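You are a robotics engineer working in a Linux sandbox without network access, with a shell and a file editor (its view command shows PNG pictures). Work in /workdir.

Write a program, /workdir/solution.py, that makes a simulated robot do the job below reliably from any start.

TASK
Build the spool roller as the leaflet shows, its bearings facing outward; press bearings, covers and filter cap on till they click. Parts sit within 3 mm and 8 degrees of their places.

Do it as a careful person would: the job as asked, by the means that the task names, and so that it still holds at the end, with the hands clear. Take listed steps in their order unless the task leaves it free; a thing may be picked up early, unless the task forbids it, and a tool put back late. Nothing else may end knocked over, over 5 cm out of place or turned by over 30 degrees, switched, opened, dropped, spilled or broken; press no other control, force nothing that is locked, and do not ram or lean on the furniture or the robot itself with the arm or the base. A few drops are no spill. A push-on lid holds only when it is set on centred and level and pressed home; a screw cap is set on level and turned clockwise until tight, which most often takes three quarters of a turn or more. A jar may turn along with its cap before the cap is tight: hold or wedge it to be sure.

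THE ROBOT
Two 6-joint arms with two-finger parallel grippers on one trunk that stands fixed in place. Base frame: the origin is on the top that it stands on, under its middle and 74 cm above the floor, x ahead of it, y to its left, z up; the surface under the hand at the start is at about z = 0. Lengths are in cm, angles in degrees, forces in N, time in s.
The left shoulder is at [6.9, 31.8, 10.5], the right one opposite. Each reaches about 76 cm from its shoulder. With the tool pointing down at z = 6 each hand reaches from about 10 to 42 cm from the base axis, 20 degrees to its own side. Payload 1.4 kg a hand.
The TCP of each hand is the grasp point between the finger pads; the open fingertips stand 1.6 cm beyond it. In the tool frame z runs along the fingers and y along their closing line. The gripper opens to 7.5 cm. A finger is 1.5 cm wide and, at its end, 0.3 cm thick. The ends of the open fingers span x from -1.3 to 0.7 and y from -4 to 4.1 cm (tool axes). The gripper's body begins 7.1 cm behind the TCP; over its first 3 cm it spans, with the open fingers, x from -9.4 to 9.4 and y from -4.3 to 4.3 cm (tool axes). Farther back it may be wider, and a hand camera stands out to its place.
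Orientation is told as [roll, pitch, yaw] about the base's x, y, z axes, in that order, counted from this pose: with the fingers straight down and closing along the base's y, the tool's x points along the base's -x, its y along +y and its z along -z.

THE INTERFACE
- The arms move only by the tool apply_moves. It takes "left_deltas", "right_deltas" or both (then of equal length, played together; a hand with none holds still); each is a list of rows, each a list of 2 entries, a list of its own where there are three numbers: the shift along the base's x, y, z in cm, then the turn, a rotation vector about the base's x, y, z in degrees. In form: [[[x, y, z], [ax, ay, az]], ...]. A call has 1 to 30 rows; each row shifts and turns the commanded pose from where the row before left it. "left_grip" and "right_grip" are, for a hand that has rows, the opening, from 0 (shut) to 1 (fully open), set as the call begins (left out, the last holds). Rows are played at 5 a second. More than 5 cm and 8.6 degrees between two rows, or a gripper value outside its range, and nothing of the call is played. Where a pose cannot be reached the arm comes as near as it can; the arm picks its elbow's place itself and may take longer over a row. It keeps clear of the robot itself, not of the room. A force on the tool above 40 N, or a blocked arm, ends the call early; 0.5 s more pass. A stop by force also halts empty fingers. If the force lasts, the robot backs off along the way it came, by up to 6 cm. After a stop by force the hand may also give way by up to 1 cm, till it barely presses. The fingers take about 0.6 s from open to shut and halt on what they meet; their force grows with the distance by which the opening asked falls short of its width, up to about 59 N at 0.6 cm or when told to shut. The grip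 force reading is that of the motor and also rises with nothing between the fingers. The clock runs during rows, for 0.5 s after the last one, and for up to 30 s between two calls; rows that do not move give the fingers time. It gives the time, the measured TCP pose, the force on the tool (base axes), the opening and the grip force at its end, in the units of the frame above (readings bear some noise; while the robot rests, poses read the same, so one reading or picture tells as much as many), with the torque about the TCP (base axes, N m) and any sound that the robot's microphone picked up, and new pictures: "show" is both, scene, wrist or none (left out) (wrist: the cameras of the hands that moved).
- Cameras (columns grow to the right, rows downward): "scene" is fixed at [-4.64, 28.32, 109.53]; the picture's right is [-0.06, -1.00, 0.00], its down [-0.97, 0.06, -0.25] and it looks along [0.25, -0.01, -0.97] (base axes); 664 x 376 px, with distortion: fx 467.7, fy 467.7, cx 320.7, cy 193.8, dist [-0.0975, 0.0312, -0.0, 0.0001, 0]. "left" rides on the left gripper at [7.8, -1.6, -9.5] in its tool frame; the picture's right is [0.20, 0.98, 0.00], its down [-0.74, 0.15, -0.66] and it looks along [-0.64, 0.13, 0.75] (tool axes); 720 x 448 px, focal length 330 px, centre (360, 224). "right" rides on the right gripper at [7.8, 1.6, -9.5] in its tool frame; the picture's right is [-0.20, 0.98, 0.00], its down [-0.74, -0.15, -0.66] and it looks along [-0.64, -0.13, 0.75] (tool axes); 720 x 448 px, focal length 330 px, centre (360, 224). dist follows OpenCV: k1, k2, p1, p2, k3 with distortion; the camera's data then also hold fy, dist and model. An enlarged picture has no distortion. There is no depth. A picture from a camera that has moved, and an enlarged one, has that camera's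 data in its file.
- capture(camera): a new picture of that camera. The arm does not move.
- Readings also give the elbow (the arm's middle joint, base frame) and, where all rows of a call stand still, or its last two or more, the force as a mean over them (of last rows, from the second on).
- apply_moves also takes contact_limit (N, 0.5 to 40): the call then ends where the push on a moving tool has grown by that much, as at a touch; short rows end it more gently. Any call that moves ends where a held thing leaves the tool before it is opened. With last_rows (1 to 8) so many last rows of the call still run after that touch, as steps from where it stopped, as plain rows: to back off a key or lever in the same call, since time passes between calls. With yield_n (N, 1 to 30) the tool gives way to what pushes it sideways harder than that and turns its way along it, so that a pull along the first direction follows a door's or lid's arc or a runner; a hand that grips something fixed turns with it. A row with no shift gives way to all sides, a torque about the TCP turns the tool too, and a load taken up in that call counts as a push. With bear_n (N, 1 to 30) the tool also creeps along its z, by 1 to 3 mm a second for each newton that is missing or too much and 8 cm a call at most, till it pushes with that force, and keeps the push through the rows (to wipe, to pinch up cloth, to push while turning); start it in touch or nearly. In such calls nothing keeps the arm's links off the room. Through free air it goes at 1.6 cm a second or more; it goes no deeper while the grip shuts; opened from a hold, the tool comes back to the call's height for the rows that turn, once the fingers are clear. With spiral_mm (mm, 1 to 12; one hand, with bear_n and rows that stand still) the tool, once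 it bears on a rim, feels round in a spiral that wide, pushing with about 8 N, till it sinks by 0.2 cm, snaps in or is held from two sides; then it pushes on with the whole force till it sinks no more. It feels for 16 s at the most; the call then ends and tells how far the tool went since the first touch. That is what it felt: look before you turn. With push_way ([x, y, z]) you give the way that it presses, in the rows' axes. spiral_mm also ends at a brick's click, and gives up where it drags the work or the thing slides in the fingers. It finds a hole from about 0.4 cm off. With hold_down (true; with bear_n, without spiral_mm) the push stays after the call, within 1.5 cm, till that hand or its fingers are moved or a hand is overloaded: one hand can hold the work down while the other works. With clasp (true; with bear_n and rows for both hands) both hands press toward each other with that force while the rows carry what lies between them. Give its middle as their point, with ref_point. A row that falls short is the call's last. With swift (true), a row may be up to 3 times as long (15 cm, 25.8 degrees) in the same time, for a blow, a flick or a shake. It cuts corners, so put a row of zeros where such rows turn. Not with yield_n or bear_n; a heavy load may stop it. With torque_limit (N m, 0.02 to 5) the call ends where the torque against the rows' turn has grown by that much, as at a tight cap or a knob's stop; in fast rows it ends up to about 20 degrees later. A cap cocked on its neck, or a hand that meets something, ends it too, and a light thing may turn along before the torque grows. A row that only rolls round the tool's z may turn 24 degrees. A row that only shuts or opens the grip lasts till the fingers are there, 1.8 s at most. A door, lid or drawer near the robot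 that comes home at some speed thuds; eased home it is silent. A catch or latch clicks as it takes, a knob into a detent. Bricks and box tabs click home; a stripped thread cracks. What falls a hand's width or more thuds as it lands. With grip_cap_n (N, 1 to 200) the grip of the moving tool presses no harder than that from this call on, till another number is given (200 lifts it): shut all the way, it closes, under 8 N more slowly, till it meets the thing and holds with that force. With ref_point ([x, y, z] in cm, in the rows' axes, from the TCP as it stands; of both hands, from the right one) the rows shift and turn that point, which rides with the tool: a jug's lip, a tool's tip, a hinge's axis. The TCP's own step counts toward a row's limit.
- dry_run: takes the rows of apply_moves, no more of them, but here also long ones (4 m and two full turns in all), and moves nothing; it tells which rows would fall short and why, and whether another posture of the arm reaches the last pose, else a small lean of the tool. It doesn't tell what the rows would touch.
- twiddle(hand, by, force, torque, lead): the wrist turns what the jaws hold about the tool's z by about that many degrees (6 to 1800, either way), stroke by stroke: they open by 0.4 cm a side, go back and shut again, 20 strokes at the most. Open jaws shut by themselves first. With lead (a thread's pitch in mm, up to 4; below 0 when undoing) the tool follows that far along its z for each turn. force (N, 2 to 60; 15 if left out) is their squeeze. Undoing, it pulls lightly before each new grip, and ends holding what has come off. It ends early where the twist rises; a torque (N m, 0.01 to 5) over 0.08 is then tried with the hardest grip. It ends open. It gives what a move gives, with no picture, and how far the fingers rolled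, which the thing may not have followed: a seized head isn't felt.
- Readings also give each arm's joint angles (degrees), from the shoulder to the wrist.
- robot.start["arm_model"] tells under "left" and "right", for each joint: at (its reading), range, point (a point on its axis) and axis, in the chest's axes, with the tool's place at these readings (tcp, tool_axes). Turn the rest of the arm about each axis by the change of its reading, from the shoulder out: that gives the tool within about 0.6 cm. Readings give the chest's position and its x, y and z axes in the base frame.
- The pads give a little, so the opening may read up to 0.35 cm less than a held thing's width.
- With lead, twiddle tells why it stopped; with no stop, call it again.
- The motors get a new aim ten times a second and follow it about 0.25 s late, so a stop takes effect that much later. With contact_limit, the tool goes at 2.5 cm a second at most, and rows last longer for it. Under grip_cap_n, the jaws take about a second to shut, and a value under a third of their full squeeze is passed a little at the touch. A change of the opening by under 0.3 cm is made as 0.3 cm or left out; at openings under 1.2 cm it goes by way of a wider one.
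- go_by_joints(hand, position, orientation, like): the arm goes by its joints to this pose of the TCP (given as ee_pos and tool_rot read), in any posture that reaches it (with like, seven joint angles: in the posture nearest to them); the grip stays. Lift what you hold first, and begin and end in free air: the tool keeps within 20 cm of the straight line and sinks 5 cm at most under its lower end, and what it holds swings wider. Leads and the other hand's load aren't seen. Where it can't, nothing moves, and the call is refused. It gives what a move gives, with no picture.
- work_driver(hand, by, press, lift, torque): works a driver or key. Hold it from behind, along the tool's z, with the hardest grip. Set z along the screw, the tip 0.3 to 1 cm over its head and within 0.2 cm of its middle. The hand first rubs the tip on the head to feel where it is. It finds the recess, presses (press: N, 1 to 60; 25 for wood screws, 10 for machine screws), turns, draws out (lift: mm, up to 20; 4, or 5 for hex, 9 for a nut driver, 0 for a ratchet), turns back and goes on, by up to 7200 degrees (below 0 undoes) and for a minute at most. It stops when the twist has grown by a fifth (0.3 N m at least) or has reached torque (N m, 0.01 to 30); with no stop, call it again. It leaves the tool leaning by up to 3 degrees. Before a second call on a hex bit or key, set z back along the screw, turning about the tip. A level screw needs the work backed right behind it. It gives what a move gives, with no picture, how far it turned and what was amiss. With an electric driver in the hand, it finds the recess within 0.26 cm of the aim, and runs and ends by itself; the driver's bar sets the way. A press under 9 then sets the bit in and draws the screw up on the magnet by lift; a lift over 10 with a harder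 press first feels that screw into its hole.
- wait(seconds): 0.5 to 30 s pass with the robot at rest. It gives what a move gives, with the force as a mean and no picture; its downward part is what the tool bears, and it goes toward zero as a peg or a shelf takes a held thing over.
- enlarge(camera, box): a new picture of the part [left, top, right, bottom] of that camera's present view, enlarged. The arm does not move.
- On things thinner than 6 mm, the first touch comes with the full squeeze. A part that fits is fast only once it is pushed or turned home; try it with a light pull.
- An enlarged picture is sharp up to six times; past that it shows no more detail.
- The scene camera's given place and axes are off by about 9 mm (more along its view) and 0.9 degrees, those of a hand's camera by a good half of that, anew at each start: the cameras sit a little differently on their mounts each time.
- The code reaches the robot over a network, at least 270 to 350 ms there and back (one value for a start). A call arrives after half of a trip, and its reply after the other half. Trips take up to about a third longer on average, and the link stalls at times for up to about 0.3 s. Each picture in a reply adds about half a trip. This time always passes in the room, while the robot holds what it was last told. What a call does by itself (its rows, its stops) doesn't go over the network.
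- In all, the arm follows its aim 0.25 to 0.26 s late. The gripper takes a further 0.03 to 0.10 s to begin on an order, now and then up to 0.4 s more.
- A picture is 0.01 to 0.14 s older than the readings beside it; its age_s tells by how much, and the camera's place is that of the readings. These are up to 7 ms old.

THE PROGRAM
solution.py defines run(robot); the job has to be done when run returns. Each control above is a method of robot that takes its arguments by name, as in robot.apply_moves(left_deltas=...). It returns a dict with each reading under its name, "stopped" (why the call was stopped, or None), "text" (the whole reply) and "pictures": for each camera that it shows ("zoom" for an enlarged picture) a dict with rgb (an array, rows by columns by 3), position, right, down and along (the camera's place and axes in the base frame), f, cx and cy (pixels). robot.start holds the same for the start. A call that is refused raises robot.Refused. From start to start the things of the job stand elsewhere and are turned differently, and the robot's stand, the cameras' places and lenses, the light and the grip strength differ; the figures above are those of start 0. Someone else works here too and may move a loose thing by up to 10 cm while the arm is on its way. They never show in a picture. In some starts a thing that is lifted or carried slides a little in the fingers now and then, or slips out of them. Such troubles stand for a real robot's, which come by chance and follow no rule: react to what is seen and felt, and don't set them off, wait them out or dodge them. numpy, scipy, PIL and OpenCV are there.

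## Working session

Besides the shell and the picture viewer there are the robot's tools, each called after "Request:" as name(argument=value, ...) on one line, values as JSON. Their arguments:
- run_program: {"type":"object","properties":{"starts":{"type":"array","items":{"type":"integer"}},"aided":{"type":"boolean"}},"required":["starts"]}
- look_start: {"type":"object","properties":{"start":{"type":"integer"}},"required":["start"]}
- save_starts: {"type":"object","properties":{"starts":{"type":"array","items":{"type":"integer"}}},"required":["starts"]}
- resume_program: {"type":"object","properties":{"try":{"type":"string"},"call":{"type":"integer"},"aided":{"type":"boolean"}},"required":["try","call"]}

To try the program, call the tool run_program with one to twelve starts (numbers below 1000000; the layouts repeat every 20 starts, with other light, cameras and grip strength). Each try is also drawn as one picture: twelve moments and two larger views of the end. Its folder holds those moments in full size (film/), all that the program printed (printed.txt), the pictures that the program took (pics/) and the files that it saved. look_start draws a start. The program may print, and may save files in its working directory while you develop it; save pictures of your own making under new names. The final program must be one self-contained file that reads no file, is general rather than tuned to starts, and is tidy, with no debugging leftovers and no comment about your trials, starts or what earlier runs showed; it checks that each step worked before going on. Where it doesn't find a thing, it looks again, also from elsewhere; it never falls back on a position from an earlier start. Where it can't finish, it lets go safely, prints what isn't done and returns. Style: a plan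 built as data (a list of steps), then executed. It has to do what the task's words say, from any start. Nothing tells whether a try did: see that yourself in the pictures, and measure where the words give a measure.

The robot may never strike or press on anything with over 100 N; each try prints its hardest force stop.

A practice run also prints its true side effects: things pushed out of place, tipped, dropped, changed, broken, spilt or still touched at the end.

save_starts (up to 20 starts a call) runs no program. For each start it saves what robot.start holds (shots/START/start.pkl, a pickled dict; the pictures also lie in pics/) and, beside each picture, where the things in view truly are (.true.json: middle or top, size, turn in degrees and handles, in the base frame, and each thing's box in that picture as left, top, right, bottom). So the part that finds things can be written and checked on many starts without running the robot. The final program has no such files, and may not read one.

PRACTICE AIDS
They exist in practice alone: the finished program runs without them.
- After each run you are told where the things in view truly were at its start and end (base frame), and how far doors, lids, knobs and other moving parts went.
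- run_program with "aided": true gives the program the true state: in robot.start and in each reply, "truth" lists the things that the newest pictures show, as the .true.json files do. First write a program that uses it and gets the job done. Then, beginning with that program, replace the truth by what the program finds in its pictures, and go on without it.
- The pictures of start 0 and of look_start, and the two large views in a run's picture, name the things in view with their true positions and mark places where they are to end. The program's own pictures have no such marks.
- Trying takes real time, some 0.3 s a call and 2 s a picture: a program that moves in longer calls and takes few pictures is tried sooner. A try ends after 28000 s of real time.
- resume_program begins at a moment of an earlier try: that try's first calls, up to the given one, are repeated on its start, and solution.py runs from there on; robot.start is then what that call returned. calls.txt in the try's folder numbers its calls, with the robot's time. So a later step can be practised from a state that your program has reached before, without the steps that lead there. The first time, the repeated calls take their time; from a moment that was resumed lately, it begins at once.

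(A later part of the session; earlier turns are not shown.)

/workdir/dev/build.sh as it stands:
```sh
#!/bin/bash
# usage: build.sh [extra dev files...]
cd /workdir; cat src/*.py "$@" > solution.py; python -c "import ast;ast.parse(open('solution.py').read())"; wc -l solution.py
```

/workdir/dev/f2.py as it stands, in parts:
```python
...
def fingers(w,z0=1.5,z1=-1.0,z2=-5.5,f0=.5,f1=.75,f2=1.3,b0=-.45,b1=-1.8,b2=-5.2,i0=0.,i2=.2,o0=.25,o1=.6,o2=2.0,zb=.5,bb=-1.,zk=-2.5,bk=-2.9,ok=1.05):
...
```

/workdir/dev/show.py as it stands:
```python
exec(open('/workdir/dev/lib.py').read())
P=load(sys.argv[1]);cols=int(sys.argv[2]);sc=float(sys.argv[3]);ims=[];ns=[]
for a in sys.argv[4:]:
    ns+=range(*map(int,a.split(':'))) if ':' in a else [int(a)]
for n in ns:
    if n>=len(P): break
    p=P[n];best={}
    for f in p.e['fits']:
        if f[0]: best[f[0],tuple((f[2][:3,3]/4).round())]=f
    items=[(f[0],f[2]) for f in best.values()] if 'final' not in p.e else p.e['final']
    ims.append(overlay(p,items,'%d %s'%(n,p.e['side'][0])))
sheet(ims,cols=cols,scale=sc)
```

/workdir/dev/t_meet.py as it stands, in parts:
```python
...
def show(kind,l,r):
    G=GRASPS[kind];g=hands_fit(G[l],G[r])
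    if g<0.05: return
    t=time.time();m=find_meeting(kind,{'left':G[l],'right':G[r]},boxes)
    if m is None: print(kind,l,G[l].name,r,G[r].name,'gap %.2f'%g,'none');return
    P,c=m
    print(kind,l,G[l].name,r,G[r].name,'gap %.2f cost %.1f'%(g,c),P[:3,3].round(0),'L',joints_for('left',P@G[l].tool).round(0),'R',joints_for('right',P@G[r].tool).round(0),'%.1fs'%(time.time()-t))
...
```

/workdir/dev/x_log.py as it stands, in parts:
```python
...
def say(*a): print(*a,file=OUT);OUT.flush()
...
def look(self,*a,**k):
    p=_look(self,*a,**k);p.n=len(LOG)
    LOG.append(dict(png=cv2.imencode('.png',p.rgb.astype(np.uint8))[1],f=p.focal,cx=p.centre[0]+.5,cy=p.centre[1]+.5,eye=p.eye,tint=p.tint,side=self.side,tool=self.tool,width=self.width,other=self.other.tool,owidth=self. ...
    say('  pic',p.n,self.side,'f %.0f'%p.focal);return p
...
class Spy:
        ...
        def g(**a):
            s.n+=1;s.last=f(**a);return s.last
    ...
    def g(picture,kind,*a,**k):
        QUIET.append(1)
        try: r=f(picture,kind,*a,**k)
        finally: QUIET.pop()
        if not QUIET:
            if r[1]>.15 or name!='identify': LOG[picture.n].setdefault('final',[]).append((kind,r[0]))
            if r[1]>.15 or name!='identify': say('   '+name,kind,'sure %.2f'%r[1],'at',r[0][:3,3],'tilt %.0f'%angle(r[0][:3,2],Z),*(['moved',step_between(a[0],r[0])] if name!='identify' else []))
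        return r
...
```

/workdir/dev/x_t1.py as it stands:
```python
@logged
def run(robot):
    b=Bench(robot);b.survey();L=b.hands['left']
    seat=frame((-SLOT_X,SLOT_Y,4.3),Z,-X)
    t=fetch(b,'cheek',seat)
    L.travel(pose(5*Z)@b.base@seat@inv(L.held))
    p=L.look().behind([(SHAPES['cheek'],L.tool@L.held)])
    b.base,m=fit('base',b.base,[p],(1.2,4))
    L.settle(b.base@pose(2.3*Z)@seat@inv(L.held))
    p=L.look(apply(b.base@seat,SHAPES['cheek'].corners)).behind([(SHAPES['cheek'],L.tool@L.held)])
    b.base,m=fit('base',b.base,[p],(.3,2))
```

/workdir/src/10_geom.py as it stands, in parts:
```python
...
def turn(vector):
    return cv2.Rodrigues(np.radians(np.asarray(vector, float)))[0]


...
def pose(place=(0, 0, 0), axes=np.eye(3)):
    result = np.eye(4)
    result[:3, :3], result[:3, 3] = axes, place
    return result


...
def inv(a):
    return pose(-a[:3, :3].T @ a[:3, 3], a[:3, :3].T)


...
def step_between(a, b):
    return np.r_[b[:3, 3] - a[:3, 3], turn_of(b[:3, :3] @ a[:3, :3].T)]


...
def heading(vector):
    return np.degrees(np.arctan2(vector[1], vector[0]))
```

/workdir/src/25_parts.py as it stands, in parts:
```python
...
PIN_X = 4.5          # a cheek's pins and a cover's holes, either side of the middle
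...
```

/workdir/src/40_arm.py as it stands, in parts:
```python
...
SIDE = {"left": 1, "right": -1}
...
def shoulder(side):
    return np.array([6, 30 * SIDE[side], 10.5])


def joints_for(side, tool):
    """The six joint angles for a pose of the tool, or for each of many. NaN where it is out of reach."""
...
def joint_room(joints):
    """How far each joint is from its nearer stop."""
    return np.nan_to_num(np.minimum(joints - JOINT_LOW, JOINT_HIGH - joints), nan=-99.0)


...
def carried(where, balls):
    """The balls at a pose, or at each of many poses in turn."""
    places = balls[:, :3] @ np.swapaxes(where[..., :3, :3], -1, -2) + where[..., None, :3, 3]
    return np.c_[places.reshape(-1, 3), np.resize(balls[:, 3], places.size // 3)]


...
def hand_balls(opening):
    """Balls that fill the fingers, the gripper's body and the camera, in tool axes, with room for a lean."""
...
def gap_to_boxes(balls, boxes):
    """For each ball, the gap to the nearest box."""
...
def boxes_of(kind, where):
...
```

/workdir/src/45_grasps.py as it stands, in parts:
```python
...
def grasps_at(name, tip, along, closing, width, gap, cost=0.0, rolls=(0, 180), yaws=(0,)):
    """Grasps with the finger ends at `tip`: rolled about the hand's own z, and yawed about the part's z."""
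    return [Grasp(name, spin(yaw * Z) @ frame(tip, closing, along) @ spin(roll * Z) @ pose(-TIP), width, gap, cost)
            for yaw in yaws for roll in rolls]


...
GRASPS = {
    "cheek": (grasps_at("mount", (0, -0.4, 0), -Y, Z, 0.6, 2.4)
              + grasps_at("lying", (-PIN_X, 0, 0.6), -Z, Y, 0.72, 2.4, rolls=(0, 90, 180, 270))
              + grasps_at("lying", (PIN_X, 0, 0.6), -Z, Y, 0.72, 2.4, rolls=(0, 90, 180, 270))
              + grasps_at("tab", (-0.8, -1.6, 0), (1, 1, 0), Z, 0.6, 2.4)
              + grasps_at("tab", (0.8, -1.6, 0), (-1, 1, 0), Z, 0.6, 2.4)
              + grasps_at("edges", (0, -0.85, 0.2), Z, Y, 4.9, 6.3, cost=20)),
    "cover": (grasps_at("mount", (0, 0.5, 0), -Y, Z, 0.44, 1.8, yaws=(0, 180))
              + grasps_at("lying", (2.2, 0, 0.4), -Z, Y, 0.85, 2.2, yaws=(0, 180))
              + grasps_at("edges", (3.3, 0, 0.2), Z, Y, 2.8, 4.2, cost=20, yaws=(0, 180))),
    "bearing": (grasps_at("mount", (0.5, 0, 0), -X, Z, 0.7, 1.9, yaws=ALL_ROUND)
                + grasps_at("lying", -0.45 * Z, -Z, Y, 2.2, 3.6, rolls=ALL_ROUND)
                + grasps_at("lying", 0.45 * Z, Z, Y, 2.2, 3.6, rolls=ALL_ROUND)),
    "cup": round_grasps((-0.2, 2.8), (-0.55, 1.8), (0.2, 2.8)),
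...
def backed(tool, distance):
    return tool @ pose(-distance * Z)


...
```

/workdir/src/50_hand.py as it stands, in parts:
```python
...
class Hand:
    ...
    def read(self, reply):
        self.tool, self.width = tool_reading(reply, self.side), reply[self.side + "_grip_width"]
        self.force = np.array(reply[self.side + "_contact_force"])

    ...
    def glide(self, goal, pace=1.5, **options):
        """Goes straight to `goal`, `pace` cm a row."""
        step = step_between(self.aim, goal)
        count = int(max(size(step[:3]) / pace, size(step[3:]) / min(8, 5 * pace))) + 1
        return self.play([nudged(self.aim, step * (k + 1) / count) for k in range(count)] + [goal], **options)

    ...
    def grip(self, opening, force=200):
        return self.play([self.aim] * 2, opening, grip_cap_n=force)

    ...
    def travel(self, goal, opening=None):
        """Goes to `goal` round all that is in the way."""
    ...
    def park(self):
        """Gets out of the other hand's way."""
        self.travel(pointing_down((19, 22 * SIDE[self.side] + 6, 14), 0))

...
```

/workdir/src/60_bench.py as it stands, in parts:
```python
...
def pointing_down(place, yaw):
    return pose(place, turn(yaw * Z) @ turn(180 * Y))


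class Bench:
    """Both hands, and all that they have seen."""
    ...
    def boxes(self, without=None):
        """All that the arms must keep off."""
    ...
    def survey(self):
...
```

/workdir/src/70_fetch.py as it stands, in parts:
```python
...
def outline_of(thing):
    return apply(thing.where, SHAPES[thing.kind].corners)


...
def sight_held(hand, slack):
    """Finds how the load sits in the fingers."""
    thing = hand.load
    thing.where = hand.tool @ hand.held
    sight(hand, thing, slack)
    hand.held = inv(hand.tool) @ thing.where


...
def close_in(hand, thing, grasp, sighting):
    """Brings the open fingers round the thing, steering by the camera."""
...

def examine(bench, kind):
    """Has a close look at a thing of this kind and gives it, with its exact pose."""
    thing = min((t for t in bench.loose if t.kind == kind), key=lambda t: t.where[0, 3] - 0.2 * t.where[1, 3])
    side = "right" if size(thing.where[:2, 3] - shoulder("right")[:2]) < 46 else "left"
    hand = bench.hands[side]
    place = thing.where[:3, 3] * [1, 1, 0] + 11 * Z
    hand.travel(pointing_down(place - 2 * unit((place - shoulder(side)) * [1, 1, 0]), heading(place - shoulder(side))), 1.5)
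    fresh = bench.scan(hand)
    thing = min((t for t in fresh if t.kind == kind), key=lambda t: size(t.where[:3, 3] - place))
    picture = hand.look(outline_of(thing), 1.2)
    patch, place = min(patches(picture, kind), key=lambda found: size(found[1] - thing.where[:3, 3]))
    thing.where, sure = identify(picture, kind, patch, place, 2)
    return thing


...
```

View /tmp/a.png

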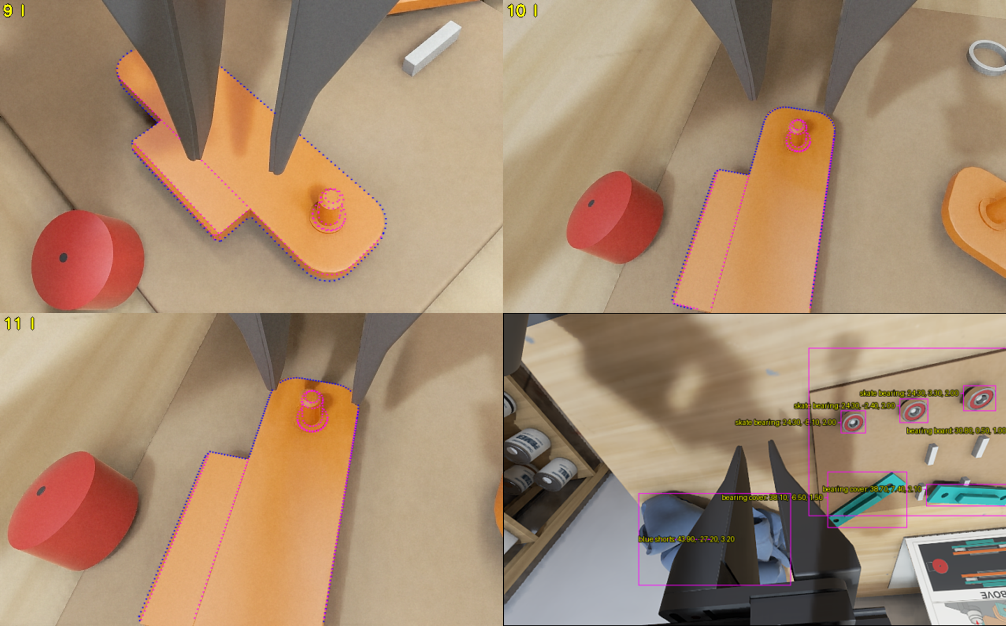

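```bash
cd /workdir; cat > dev/x_t2.py <<'E'
def trial(h,t,g,force,tag):
    say('=====',tag)
    try:
        close_in(h,t,g,sight);home=h.aim;w0=t.where
        h.grip(0,force);h.load=t;h.held=inv(g.tool)
        try:
            sight_held(h,(.25,5));say('HELD',step_between(inv(g.tool),h.held))
            for dz in (1,5):
                h.glide(pose(dz*Z)@home,1);sight_held(h,(.4,12));say('HELD',step_between(inv(g.tool),h.held))
        except Setback as e: say('LOST',e);h.look(outline_of(t))
        h.load=None
        h.glide(home,1);h.grip(g.gap);h.glide(backed(h.aim,4));t.where=w0
    except Setback as e: say('FAIL',e)
@logged
def run(robot):
    b=Bench(robot);b.survey();L=b.hands['left'];R=b.hands['right']
    def best(h,t,gs): return max(gs,key=lambda g:joint_room(joints_for(h.side,t.where@g.tool))[5])
    t=examine(b,'bearing')
    trial(R,t,best(R,t,[g for g in GRASPS['bearing'] if g.name=='lying' and (t.where@g.tool)[2,2]<0]),30,'bearing')
    t=examine(b,'cover')
    trial(R,t,best(R,t,grasps_at("lying", (0, 0, 0.4), -Z, Y, 0.85, 2.2)),40,'cover mid')
    trial(R,t,best(R,t,grasps_at("lying", (2.2, 0, 0.4), -Z, Y, 0.85, 2.2)),40,'cover end')
    R.park()
    t=examine(b,'cheek')
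    trial(L,t,best(L,t,grasps_at("lying", (0, -.85, -.5), -Z, Y, 4.9, 6.3)),200,'cheek edges')
    trial(L,t,best(L,t,grasps_at("lying", (4.5, 0, .5), -Z, X, .72, 2.4)),200,'cheek pin along')
    trial(L,t,best(L,t,grasps_at("lying", (-4.5, 0, .5), -Z, Y, .72, 2.4)),200,'cheek pin across')
E
dev/build.sh dev/x_log.py dev/x_t2.py
```

```text
1260 solution.py
```

Request:
run_program(starts=[9], aided=true)

```text
start 9: the program ran to its end; ended at 34 s after 18 calls; force stops 0; side effects: none; picture: runs/009_start9/film.png
truly, at the start (base frame, cm): roller cheek middle [26.0, 47.5, 2.6], turned -90.0 degrees; roller cheek middle [39.4, 49.2, 2.3], turned 160.0 degrees; filter cup middle [29.9, 66.3, 1.4], turned 112.0 degrees; felt plug middle [36.6, 39.3, 2.1], turned -58.0 degrees; skate bearing middle [24.3, 9.0, 2.0], turned -90.0 degrees; skate bearing middle [24.3, 3.3, 2.0], turned -90.0 degrees; bearing cover middle [38.1, -6.5, 1.5], turned 131.0 degrees; skate bearing middle [24.3, -2.4, 2.0], turned -90.0 degrees; skate bearing middle [24.3, -8.1, 2.0], turned -90.0 degrees; bearing cover middle [38.7, 7.4, 2.1], turned 68.0 degrees; filter cap middle [20.0, 47.5, 1.7], turned 169.0 degrees; blue shorts middle [43.9, -27.2, 3.2], its own corners (two of the hem, then the upper outer ends) [[39.9, -32.0, 0.1], [50.9, -30.1, 0.1], [52.6, -32.3, 2.6], [39.6, -36.3, 0.5]], the middle of its top edge [52.4, -28.0, 4.5], 19% lying open; roller base middle [28.8, 26.0, 2.3], turned -90.0 degrees; roller leaflet middle [59.1, 22.0, 13.3], turned -91.0 degrees; cheek board middle [30.8, 51.5, 0.8], turned -90.0 degrees; bearing board middle [30.8, 0.5, 1.0], turned -90.0 degrees
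truly, at the end (base frame, cm): roller cheek middle [26.0, 47.5, 2.6], turned -90.0 degrees; roller cheek middle [39.4, 49.2, 2.3], turned 160.0 degrees; filter cup middle [29.9, 66.3, 1.4], turned 112.0 degrees; felt plug middle [36.6, 39.3, 2.1], turned -58.0 degrees; skate bearing middle [24.3, 9.0, 2.0], turned -90.0 degrees; skate bearing middle [24.3, 3.3, 2.0], turned -90.0 degrees; bearing cover middle [38.1, -6.5, 1.5], turned 131.0 degrees; skate bearing middle [24.3, -2.4, 2.0], turned -90.0 degrees; skate bearing middle [24.3, -8.1, 2.0], turned -90.0 degrees; bearing cover middle [38.7, 7.4, 2.1], turned 68.0 degrees; filter cap middle [20.0, 47.5, 1.7], turned 169.0 degrees; roller base middle [28.8, 26.0, 2.3], turned -90.0 degrees; bearing board middle [30.8, 0.5, 1.0], turned -90.0 degrees; cheek board middle [30.8, 51.5, 0.8], turned -90.0 degrees; blue shorts middle [43.9, -27.2, 3.2], its own corners (two of the hem, then the upper outer ends) [[39.9, -32.0, 0.1], [50.9, -30.1, 0.1], [52.6, -32.3, 2.6], [39.6, -36.3, 0.5]], the middle of its top edge [52.4, -28.0, 4.5], 19% lying open; roller leaflet middle [59.1, 22.0, 13.3], turned -91.0 degrees
last):
  File "solution.py", line 1217, in run
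    try: f(Spy(robot))
         ~^^^^^^^^^^^^
  File "solution.py", line 1251, in run
    t=examine(b,'bearing')
  File "solution.py", line 1141, in examine
    hand.travel(pointing_down(place - 2 * unit((place - shoulder(side)) * [1, 1, 0]), heading(place - shoulder(side))), 1.5)
    ~~~~~~~~~~~^^^^^^^^^^^^^^^^^^^^^^^^^^^^^^^^^^^^^^^^^^^^^^^^^^^^^^^^^^^^^^^^^^^^^^^^^^^^^^^^^^^^^^^^^^^^^^^^^^^^^^^^^^^^^
  File "solution.py", line 919, in travel
    raise Setback(f"the {self.side} hand finds no way")
<run_path>.Setback: the right hand finds no way
```

```bash
cd /workdir; grep -E "=====|HELD|LOST|FAIL|cap_n|Error|pic" runs/009*/log.txt | tail -n +10 | cut -c1-150 | sed 's/ right f.*//; s/ left f.*//' | tr '\n' ';' | sed 's/=====/\n/g'
```

```text
  pic 7;
```

```bash
cd /workdir; python - <<'E'
s=open('src/70_fetch.py').read()
s=s.replace('''def examine(''','''def vantage(hand, place):
    """The cost and the pose of the hand's best view of this place, just ahead of its fingers."""
    room, options = hand.room(hand.bench.boxes()), []
    outward = turn(heading(place - shoulder(hand.side)) * Z)
    for lean in (0, 12, 25, 40, -15):
        for roll in (0, -45, 45, -90, 90):
            tool = backed(pose(place, outward @ turn(-lean * Y)) @ pointing_down((0, 0, 0), roll), 9)
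            joints = joints_for(hand.side, tool)
            if joint_room(joints).min() > 3 and room(joints) > 1:
                options.append((abs(lean) / 5 + abs(roll) / 45 + 3 * max(0, 3.5 - room(joints)), tool))
    return min(options, key=lambda option: option[0], default=(np.inf, None))


def examine(''')
a=s.index("    place = thing.where[:3, 3] * [1, 1, 0] + 11");b=s.index("    fresh = bench.scan")
s=s[:a]+"    place = thing.where[:3, 3] * [1, 1, 0] + 2 * Z\n    hand.travel(vantage(hand, place)[1], 1.5)\n"+s[b:]
open('src/70_fetch.py','w').write(s)
s=open('src/50_hand.py').read()
s=s.replace("(19, 22 * SIDE[self.side] + 6, 14), 0)","(20, 26 * SIDE[self.side] + 7, 14), 0)")
open('src/50_hand.py','w').write(s)
E
dev/build.sh dev/x_log.py dev/x_t2.py
cat > dev/lg.sh <<'E'
#!/bin/bash
f=$(ls -d /workdir/runs/$1*/ | tail -1)log.txt
grep -E "=====|HELD|LOST|FAIL|cap_n|Error|Setback|pic" $f | sed 's/ right f.*//; s/ left f.*//; s/.*grip_cap_n.*\] w/ w/' | cut -c1-120 | tr '\n' ';' | sed 's/=====/\n/g; s/  */ /g'
E
chmod +x dev/lg.sh
```

```text
1273 solution.py
```

Request:
run_program(starts=[9], aided=true)

```text
start 9: the program ran to its end; ended at 151 s after 93 calls; force stops 0; side effects: none; picture: runs/010_start9/film.png
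truly, at the start (base frame, cm): roller cheek middle [26.0, 47.5, 2.6], turned -90.0 degrees; roller cheek middle [39.4, 49.2, 2.3], turned 160.0 degrees; filter cup middle [29.9, 66.3, 1.4], turned 112.0 degrees; felt plug middle [36.6, 39.3, 2.1], turned -58.0 degrees; skate bearing middle [24.3, 9.0, 2.0], turned -90.0 degrees; skate bearing middle [24.3, 3.3, 2.0], turned -90.0 degrees; bearing cover middle [38.1, -6.5, 1.5], turned 131.0 degrees; skate bearing middle [24.3, -2.4, 2.0], turned -90.0 degrees; skate bearing middle [24.3, -8.1, 2.0], turned -90.0 degrees; bearing cover middle [38.7, 7.4, 2.1], turned 68.0 degrees; filter cap middle [20.0, 47.5, 1.7], turned 169.0 degrees; blue shorts middle [43.9, -27.2, 3.2], its own corners (two of the hem, then the upper outer ends) [[39.9, -32.0, 0.1], [50.9, -30.1, 0.1], [52.6, -32.3, 2.6], [39.6, -36.3, 0.5]], the middle of its top edge [52.4, -28.0, 4.5], 19% lying open; roller base middle [28.8, 26.0, 2.3], turned -90.0 degrees; roller leaflet middle [59.1, 22.0, 13.3], turned -91.0 degrees; cheek board middle [30.8, 51.5, 0.8], turned -90.0 degrees; bearing board middle [30.8, 0.5, 1.0], turned -90.0 degrees
truly, at the end (base frame, cm): roller cheek middle [25.4, 48.5, 2.6], turned -98.0 degrees; roller cheek middle [39.4, 49.2, 2.3], turned 160.0 degrees; filter cup middle [29.9, 66.3, 1.4], turned 112.0 degrees; felt plug middle [36.6, 39.3, 2.1], turned -58.0 degrees; skate bearing middle [24.3, 9.1, 2.0], turned -90.0 degrees; skate bearing middle [24.3, 3.3, 2.0], turned -90.0 degrees; bearing cover middle [38.1, -6.5, 1.5], turned 131.0 degrees; skate bearing middle [24.3, -2.4, 2.0], turned -90.0 degrees; skate bearing middle [24.3, -8.1, 2.0], turned -90.0 degrees; bearing cover middle [38.7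, 7.4, 2.1], turned 68.0 degrees; filter cap middle [20.0, 47.5, 1.7], turned 169.0 degrees; cheek board middle [30.8, 51.5, 0.8], turned -90.0 degrees; bearing board middle [30.8, 0.5, 1.0], turned -90.0 degrees; roller base middle [28.8, 26.0, 2.3], turned -90.0 degrees; blue shorts middle [43.9, -27.2, 3.2], its own corners (two of the hem, then the upper outer ends) [[39.9, -32.0, 0.1], [50.9, -30.1, 0.1], [52.6, -32.3, 2.6], [39.6, -36.3, 0.5]], the middle of its top edge [52.4, -28.0, 4.5], 19% lying open; yellow t-shirt middle [42.9, 77.6, 3.5], its own corners (two of the hem, then the upper outer ends) [[36.9, 75.2, 0.1], [42.0, 79.9, 0.1], [53.5, 76.5, 0.1], [45.4, 73.7, 0.1]], the middle of its top edge [44.5, 75.5, 7.7], 17% lying open
```

```bash
cd /workdir; dev/lg.sh 010
```

```text
 pic 0; w 1.56 0.0 ; pic 1; pic 2; pic 3; w 1.51 0.1 ; pic 4; pic 5; pic 6; pic 7; pic 8; pic 9;
 bearing; pic 10; pic 11; w 2.09 28.9 ; pic 12;HELD [-0.1 -0.02 0.08 -1.53 -0.26 1.04]; pic 13;HELD [-0.11 -0.03 0.09 2.39 1.43 3.22]; pic 14;HELD [-0.11 -0.02 0.09 -1.69 -0.11 -0.84]; w 3.6 0.1 ; pic 15; pic 16;
 cover mid;FAIL the right hand finds no way;
 cover end;FAIL the right hand finds no way; pic 17; pic 18;
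 cheek edges; pic 19; pic 20; w 4.8 50.6 ; pic 21;HELD [ 0.07 0.01 -0.02 -0.58 -0. 0.16]; pic 22;HELD [ 0.07 0.01 -0.02 -0.68 0.06 0.12]; pic 23;HELD [ 0.07 0.01 -0.03 -0.58 0.11 0.08]; w 6.29 0.0 ;
 cheek pin along; pic 24; pic 25; w 0.6 51.0 ; pic 26;HELD [ 0.19 0.01 0.04 -0.69 -0.11 -1.52]; pic 27;HELD [ 0.19 0. 0.08 -0.3 -0.1 -1.58]; pic 28;HELD [ 0.19 0. 0.09 -0.16 -0.12 -1.6 ]; w 2.4 0.1 ;
 cheek pin across; pic 29; pic 30; w 0.62 51.2 ; pic 31;HELD [-0.02 0.82 -0.04 -2. 2.46 10.18]; pic 32;HELD [-0.71 0.68 -0.2 1.36 3.25 10.08]; pic 33;HELD [-0.71 0.68 -0.19 1.25 3.13 10.12]; w 2.42 0.1 ;
```

```bash
cd /workdir; python dev/show.py 010 3 .6 11 14 16 23 28 33; grep -A3 "pic 16" runs/010*/log.txt | cut -c1-150
```

```text
  pic 16 left f 737
   identify cover sure 0.57 at [38.83  6.11  2.28] tilt 11
===== cover mid
FAIL the right hand finds no way
```

View /tmp/a.png

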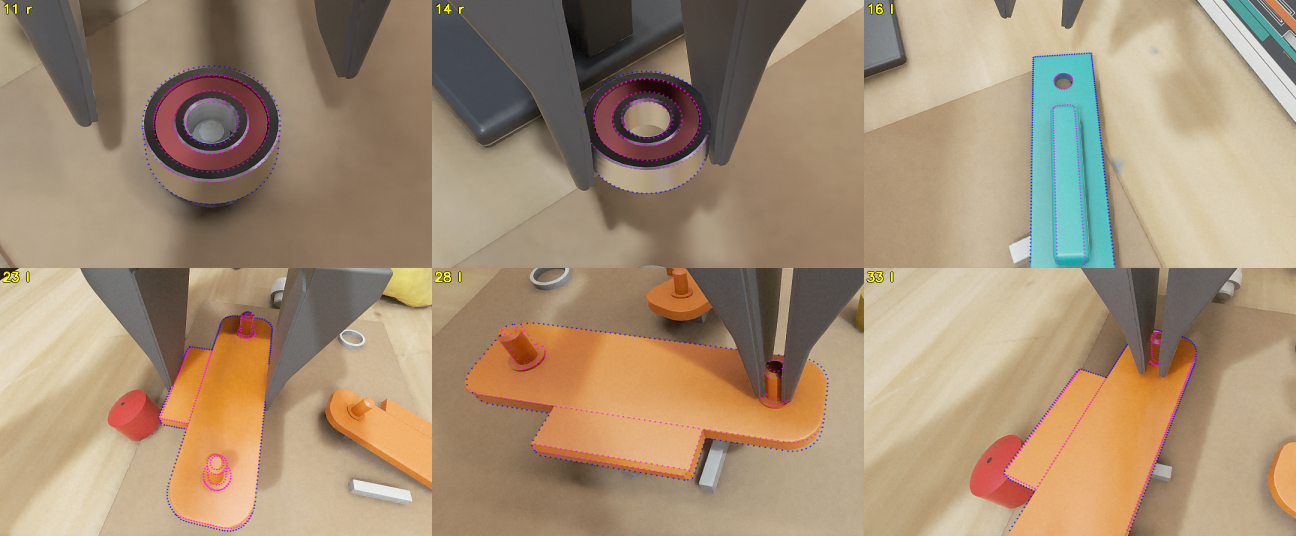

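```bash
cd /workdir
python - <<'E'
s=open('src/45_grasps.py').read()
a=s.index('    "cheek": (grasps_at');b=s.index('    "bearing": (grasps_at')
s=s[:a]+'''    "cheek": (grasps_at("mount", (0, -0.4, 0), -Y, Z, 0.6, 2.4)
              + grasps_at("edges", (0, -0.85, -0.18), -Z, Y, 4.9, 6.1)
              + grasps_at("back", (0, -0.85, 0.18), Z, Y, 4.9, 6.1)
              + [grasp for end in (-1, 1) for grasp in
                 grasps_at("pin", (end * PIN_X, 0, 0.5), -Z, X, 0.72, 2.4, cost=15)
                 + grasps_at("end", (end * 4.2, -1.2, 0), -end * X, -end * Z, 0.6, 2.4, rolls=[0])
                 + grasps_at("corner", (end * 3.3, -1.1, 0), (-end, 1, 0), Z, 0.6, 2.4)]),
    "cover": (grasps_at("mount", (0, 0.6, 0), -Y, Z, 0.44, 1.8, yaws=(0, 180))
              + grasps_at("rib", (2.0, 0, 0.4), -Z, Y, 0.85, 2.2, yaws=(0, 180))
              + grasps_at("back", (3.3, 0, 0.15), Z, Y, 2.8, 4.2, yaws=(0, 180))
              + grasps_at("end", (3.6, 0, 0), -X, Z, 0.44, 2.2, yaws=(0, 180))),
'''+s[b:]
open('src/45_grasps.py','w').write(s)
exec(open('/workdir/dev/lib.py').read())
for g in GRASPS['cheek']:
    if g.name in('end','corner'): print(g.name,gap_to_boxes(carried(g.tool,hand_balls(g.width)),boxes_of('cheek',np.eye(4))[2:]).min())
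E
dev/build.sh dev/x_log.py dev/x_t1.py
```

```text
end 0.025190308213072
corner 0.4502823973953597
corner 0.11526456936805379
end 0.025190308213072
corner 0.11526456936805379
corner 0.4502823973953597
1259 solution.py
```

```bash
cd /workdir; sed -i '/grasps_at("end", (end \* 4.2/d' src/45_grasps.py; dev/build.sh dev/x_log.py dev/x_t1.py
```

```text
1258 solution.py
```

Request:
run_program(starts=[9], aided=true)

```text
start 9: the program ran to its end; ended at 133 s after 66 calls; force stops 0; side effects: sr cheek0 is still touched; picture: runs/011_start9/film.png
truly, at the start (base frame, cm): roller cheek middle [26.0, 47.5, 2.6], turned -90.0 degrees; roller cheek middle [39.4, 49.2, 2.3], turned 160.0 degrees; filter cup middle [29.9, 66.3, 1.4], turned 112.0 degrees; felt plug middle [36.6, 39.3, 2.1], turned -58.0 degrees; skate bearing middle [24.3, 9.0, 2.0], turned -90.0 degrees; skate bearing middle [24.3, 3.3, 2.0], turned -90.0 degrees; bearing cover middle [38.1, -6.5, 1.5], turned 131.0 degrees; skate bearing middle [24.3, -2.4, 2.0], turned -90.0 degrees; skate bearing middle [24.3, -8.1, 2.0], turned -90.0 degrees; bearing cover middle [38.7, 7.4, 2.1], turned 68.0 degrees; filter cap middle [20.0, 47.5, 1.7], turned 169.0 degrees; blue shorts middle [43.9, -27.2, 3.2], its own corners (two of the hem, then the upper outer ends) [[39.9, -32.0, 0.1], [50.9, -30.1, 0.1], [52.6, -32.3, 2.6], [39.6, -36.3, 0.5]], the middle of its top edge [52.4, -28.0, 4.5], 19% lying open; roller base middle [28.8, 26.0, 2.3], turned -90.0 degrees; roller leaflet middle [59.1, 22.0, 13.3], turned -91.0 degrees; cheek board middle [30.8, 51.5, 0.8], turned -90.0 degrees; bearing board middle [30.8, 0.5, 1.0], turned -90.0 degrees
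truly, at the end (base frame, cm): roller cheek middle [25.6, 29.0, 5.2], turned -90.0 degrees; roller cheek middle [39.4, 49.2, 2.3], turned 160.0 degrees; filter cup middle [29.9, 66.3, 1.4], turned 112.0 degrees; felt plug middle [36.6, 39.3, 2.1], turned -58.0 degrees; skate bearing middle [24.3, 9.0, 2.0], turned -90.0 degrees; skate bearing middle [24.3, 3.3, 2.0], turned -90.0 degrees; bearing cover middle [38.1, -6.5, 1.5], turned 131.0 degrees; skate bearing middle [24.3, -2.4, 2.0], turned -90.0 degrees; skate bearing middle [24.3, -8.1, 2.0], turned -90.0 degrees; bearing cover middle [38.7, 7.4, 2.1], turned 68.0 degrees; filter cap middle [20.0, 47.5, 1.7], turned 169.0 degrees; roller base middle [28.8, 26.0, 2.3], turned -90.0 degrees; cheek board middle [30.8, 51.5, 0.8], turned -90.0 degrees; bearing board middle [30.8, 0.5, 1.0], turned -90.0 degrees; blue shorts middle [43.9, -27.2, 3.2], its own corners (two of the hem, then the upper outer ends) [[39.9, -32.0, 0.1], [50.9, -30.1, 0.1], [52.6, -32.3, 2.6], [39.6, -36.3, 0.5]], the middle of its top edge [52.4, -28.0, 4.5], 19% lying open; roller leaflet middle [59.1, 22.0, 13.3], turned -91.0 degrees
```

```bash
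cd /workdir; grep -v identify runs/011*/log.txt | tail -n +24 | cut -c1-170 | sed 's/  */ /g'
```

```text
[('left', 3), ('right', 12), ('left', 1)]
 #22 t44 l 9 (6.1,) {} [25.95 48.67 7.52] err [-0.02 0.1 0.12] F [-0.4 -1.3 -0.4] w 6.1 0.1 
 pic 10 left f 434
 follow cheek sure 0.69 at [26.91 48.95 2.38] tilt 4 moved [-0.19 0.32 0.16 0.72 -0.04 -0.13]
 #24 t46 l 3 () {} [25.93 48.92 5.72] err [0.04 0.02 0.17] F [2.2 2.3 0.4] w 6.1 0.1 
 pic 11 left f 468
 follow cheek sure 0.64 at [26.81 48.97 2.4 ] tilt 4 moved [-0.1 0.02 0.02 0.21 -0.07 -0.16]
 #26 t48 l 3 () {} [25.99 48.94 3.57] err [ 0.09 -0.05 -0.01] F [0.5 0.9 0. ] w 6.1 0.1 
 #27 t50 l 2 (0,) {'grip_cap_n': 40} [25.95 48.95 3.57] err [ 0.05 -0.04 -0.01] F [0.4 0. 0.3] w 4.8 38.7 
 #28 t52 l 4 () {} [25.92 48.88 7.11] err [ 0.02 -0.11 -0.47] F [-0.1 -0.1 -1. ] w 4.8 39.2 
 pic 12 left f 428
 follow cheek sure 0.56 at [26.82 48.81 5.97] tilt 4 moved [-0.01 -0.05 0.03 0.18 -0.01 -0.33]
 #31 t65 l 45 (None,) {} [13.35 11.44 7.31] err [ 0.07 -0.12 -0. ] F [-1.7 -1.4 0.1] w 4.8 38.6 
 pic 13 left f 438
 follow cheek sure 0.50 at [14.18 11.81 6.14] tilt 42 moved [ 0.01 0.01 -0.02 -0.39 -1.46 0.84]
 #33 t69 r 12 (2.4,) {} [19.77 8.49 11.89] err [ 0.09 -0.05 -0.09] F [-2.8 -2.4 -1.1] w 2.45 0.1 
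 pic 14 right f 450
 fit None match 0.80 at [15.71 14.05 6.02] moved [ 1.53 2.24 -0.12 6.54 -6.94 -0.12]
 fit None match 0.80 at [15.71 14.06 6.02] moved [ 1.53 2.25 -0.12 6.57 -6.95 -0.1 ]
 fit cheek match 0.88 at [15.68 13.97 6.04] moved [-0.03 -0.09 0.02 -0.55 0.25 0.51]
 #35 t71 r 5 () {} [19.81 11.33 10.73] err [ 0.2 0.03 -0.05] F [1.5 1. 0.8] w 2.45 0.0 
 pic 15 right f 473
 fit None match 0.79 at [15.73 14.21 6.19] moved [ 0.05 0.24 0.15 0.81 -0.29 -0.68]
 fit None match 0.80 at [15.73 14.2 6.19] moved [ 0.05 0.23 0.15 0.79 -0.3 -0.69]
 fit cheek match 0.90 at [15.69 14.08 6.22] moved [-0.03 -0.12 0.03 -0.59 0.26 0.56]
 #37 t73 r 2 () {} [19.56 11.3 10.88] err [ 0.14 -0.06 -0.13] F [0.4 0.7 0.5] w 2.45 0.1 
 #38 t74 r 3 () {} [18.76 12.59 9.95] err [0.04 0. 0.31] F [-0.1 0.2 1.1] w 2.45 0.0 
 #39 t76 r 2 () {} [18.76 12.55 9.54] err [ 0.09 -0.04 0.21] F [0.8 0.9 0.6] w 2.45 0.0 
 #40 t78 r 2 (0,) {'grip_cap_n': 40} [18.57 12.55 9.56] err [-0.1 -0.04 0.23] F [ 0.8 -0.3 0.8] w 0.55 46.7 
 #41 t79 l 2 (6.1,) {'grip_cap_n': 200} [13.29 11.48 7.21] err [-0.02 -0.02 -0.1 ] F [ 0.7 -0.9 -0.2] w 6.1 0.1 
 #42 t80 l 4 () {} [11.21 13.07 10.01] err [ 0.09 0.13 -0.32] F [-0.3 0.4 -1. ] w 6.1 0.0 
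 pic 16 right f 482
 follow cheek sure 0.75 at [15.63 14.01 6.21] tilt 45 moved [ 0.08 -0.03 0.07 -0.39 -0.19 -0.64]
 #45 t92 l 46 (None,) {} [20.02 33. 13.93] err [ 0.02 0. -0.07] F [-0.3 -0.7 0. ] w 6.1 0.0 
 #46 t98 r 22 (None,) {} [18.51 -0.07 9.5 ] err [-0.03 0.08 0.02] F [1.1 0.8 0.4] w 0.53 45.6 
 pic 17 right f 485
 follow cheek sure 0.70 at [17.07 3.72 7.27] tilt 51 moved [-0.02 -0.08 0. 0.26 -0.21 -0.1 ]
 #48 t103 l 17 (2.4,) {} [19.09 7.98 9.27] err [0.1 0.03 0.15] F [0.6 0.2 0.1] w 2.4 0.1 
 pic 18 left f 380
 fit None match 0.82 at [16.92 1.94 7.34] moved [-0.14 -1.77 0.08 -7.28 2.38 2.51]
 fit None match 0.83 at [16.95 2.17 7.38] moved [-0.12 -1.55 0.12 -5.35 2.42 1.3 ]
 fit cheek match 0.92 at [16.95 2.12 7.38] moved [-0. -0.05 -0.01 -0.51 0.03 0.49]
 #50 t105 l 5 () {} [18.22 4.78 8.02] err [ 0.14 0.01 -0.17] F [ 1. 1.1 -0.3] w 2.4 0.1 
 pic 19 left f 401
 fit None match 0.84 at [16.63 2.18 7.49] moved [-0.32 0.06 0.12 -0.03 0.14 -1.1 ]
 fit None match 0.76 at [16.63 2.47 7.53] moved [-0.31 0.35 0.15 -0.02 0.75 -2.35]
 fit cheek match 0.90 at [16.65 2.23 7.51] moved [ 0.02 0.05 0.02 -0.64 0. 0.65]
 #52 t107 l 2 () {} [17.6 5.02 8.13] err [-0.06 0.14 -0.34] F [-0.6 0.9 -0.6] w 2.4 0.1 
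 #53 t108 l 2 () {} [17.8 4.8 8.36] err [-0.06 0.06 -0.28] F [-1.5 -0.8 0.1] w 2.4 0.0 
 pic 20 left f 397
 fit None match 0.83 at [16.64 2.14 7.49] moved [-0.01 -0.09 -0.02 -0.57 0.01 0.22]
 fit None match 0.84 at [16.64 2.12 7.49] moved [-0.01 -0.11 -0.02 -0.66 0.02 0.28]
 fit cheek match 0.90 at [16.64 2.16 7.48] moved [-0. 0.04 -0.01 0.41 0.02 -0.23]
 #55 t111 l 4 () {} [16.98 2.97 7.88] err [-0.07 -0.05 0.1 ] F [ 0.4 -0.2 0.7] w 2.4 0.2 
 #56 t112 l 2 () {} [17.08 2.97 7.79] err [-0.04 -0.11 0.11] F [0.5 0. 0.5] w 2.4 0.1 
 #57 t114 l 2 (0,) {'grip_cap_n': 40} [16.91 3.02 7.72] err [-0.21 -0.06 0.04] F [-0.2 -0.1 -1.3] w 0.5 51.0 
 #58 t115 r 2 (2.4,) {'grip_cap_n': 200} [18.55 -0.12 9.39] err [ 0.03 -0.01 -0.1 ] F [ 0.3 0.8 -0.2] w 2.42 0.1 
 #59 t117 r 4 () {} [18.94 -3.83 10.55] err [0. 0.14 0.11] F [ 0.2 1.6 -0.8] w 2.42 0.0 
 pic 21 left f 428
 follow cheek sure 0.66 at [16.55 2.17 7.34] tilt 49 moved [ 0.04 0.01 -0.06 1.16 -0.06 -1.9 ]
 #61 t123 r 25 (None,) {} [ 20.07 -18.92 14.1 ] err [0.07 0.08 0.1 ] F [ 0.7 -0.3 0.9] w 2.42 0.1 
 #62 t129 l 27 (None,) {} [25.95 27.4 9.85] err [-0.04 -0.11 -0.04] F [ 1. -0.4 0.1] w 0.5 51.1 
 pic 22 left f 330
 fit base match 0.91 at [29.11 25.08 0.25] moved [ 0.55 0.62 0.46 1.06 -2. 0.17]
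 #64 t132 l 4 () {} [26.17 27.96 7.57] err [-0.09 -0.16 -0.04] F [-0.5 -0.6 0.7] w 0.5 50.8 
 #65 t133 l 2 () {} [26.22 28.1 7.57] err [-0.13 -0.18 -0.08] F [1.2 0. 0. ] w 0.5 50.8 
 pic 23 left f 477
 fit base match 0.88 at [29.09 25.25 0.32] moved [-0.02 0.17 0.07 -0.07 0.07 0.22]
```

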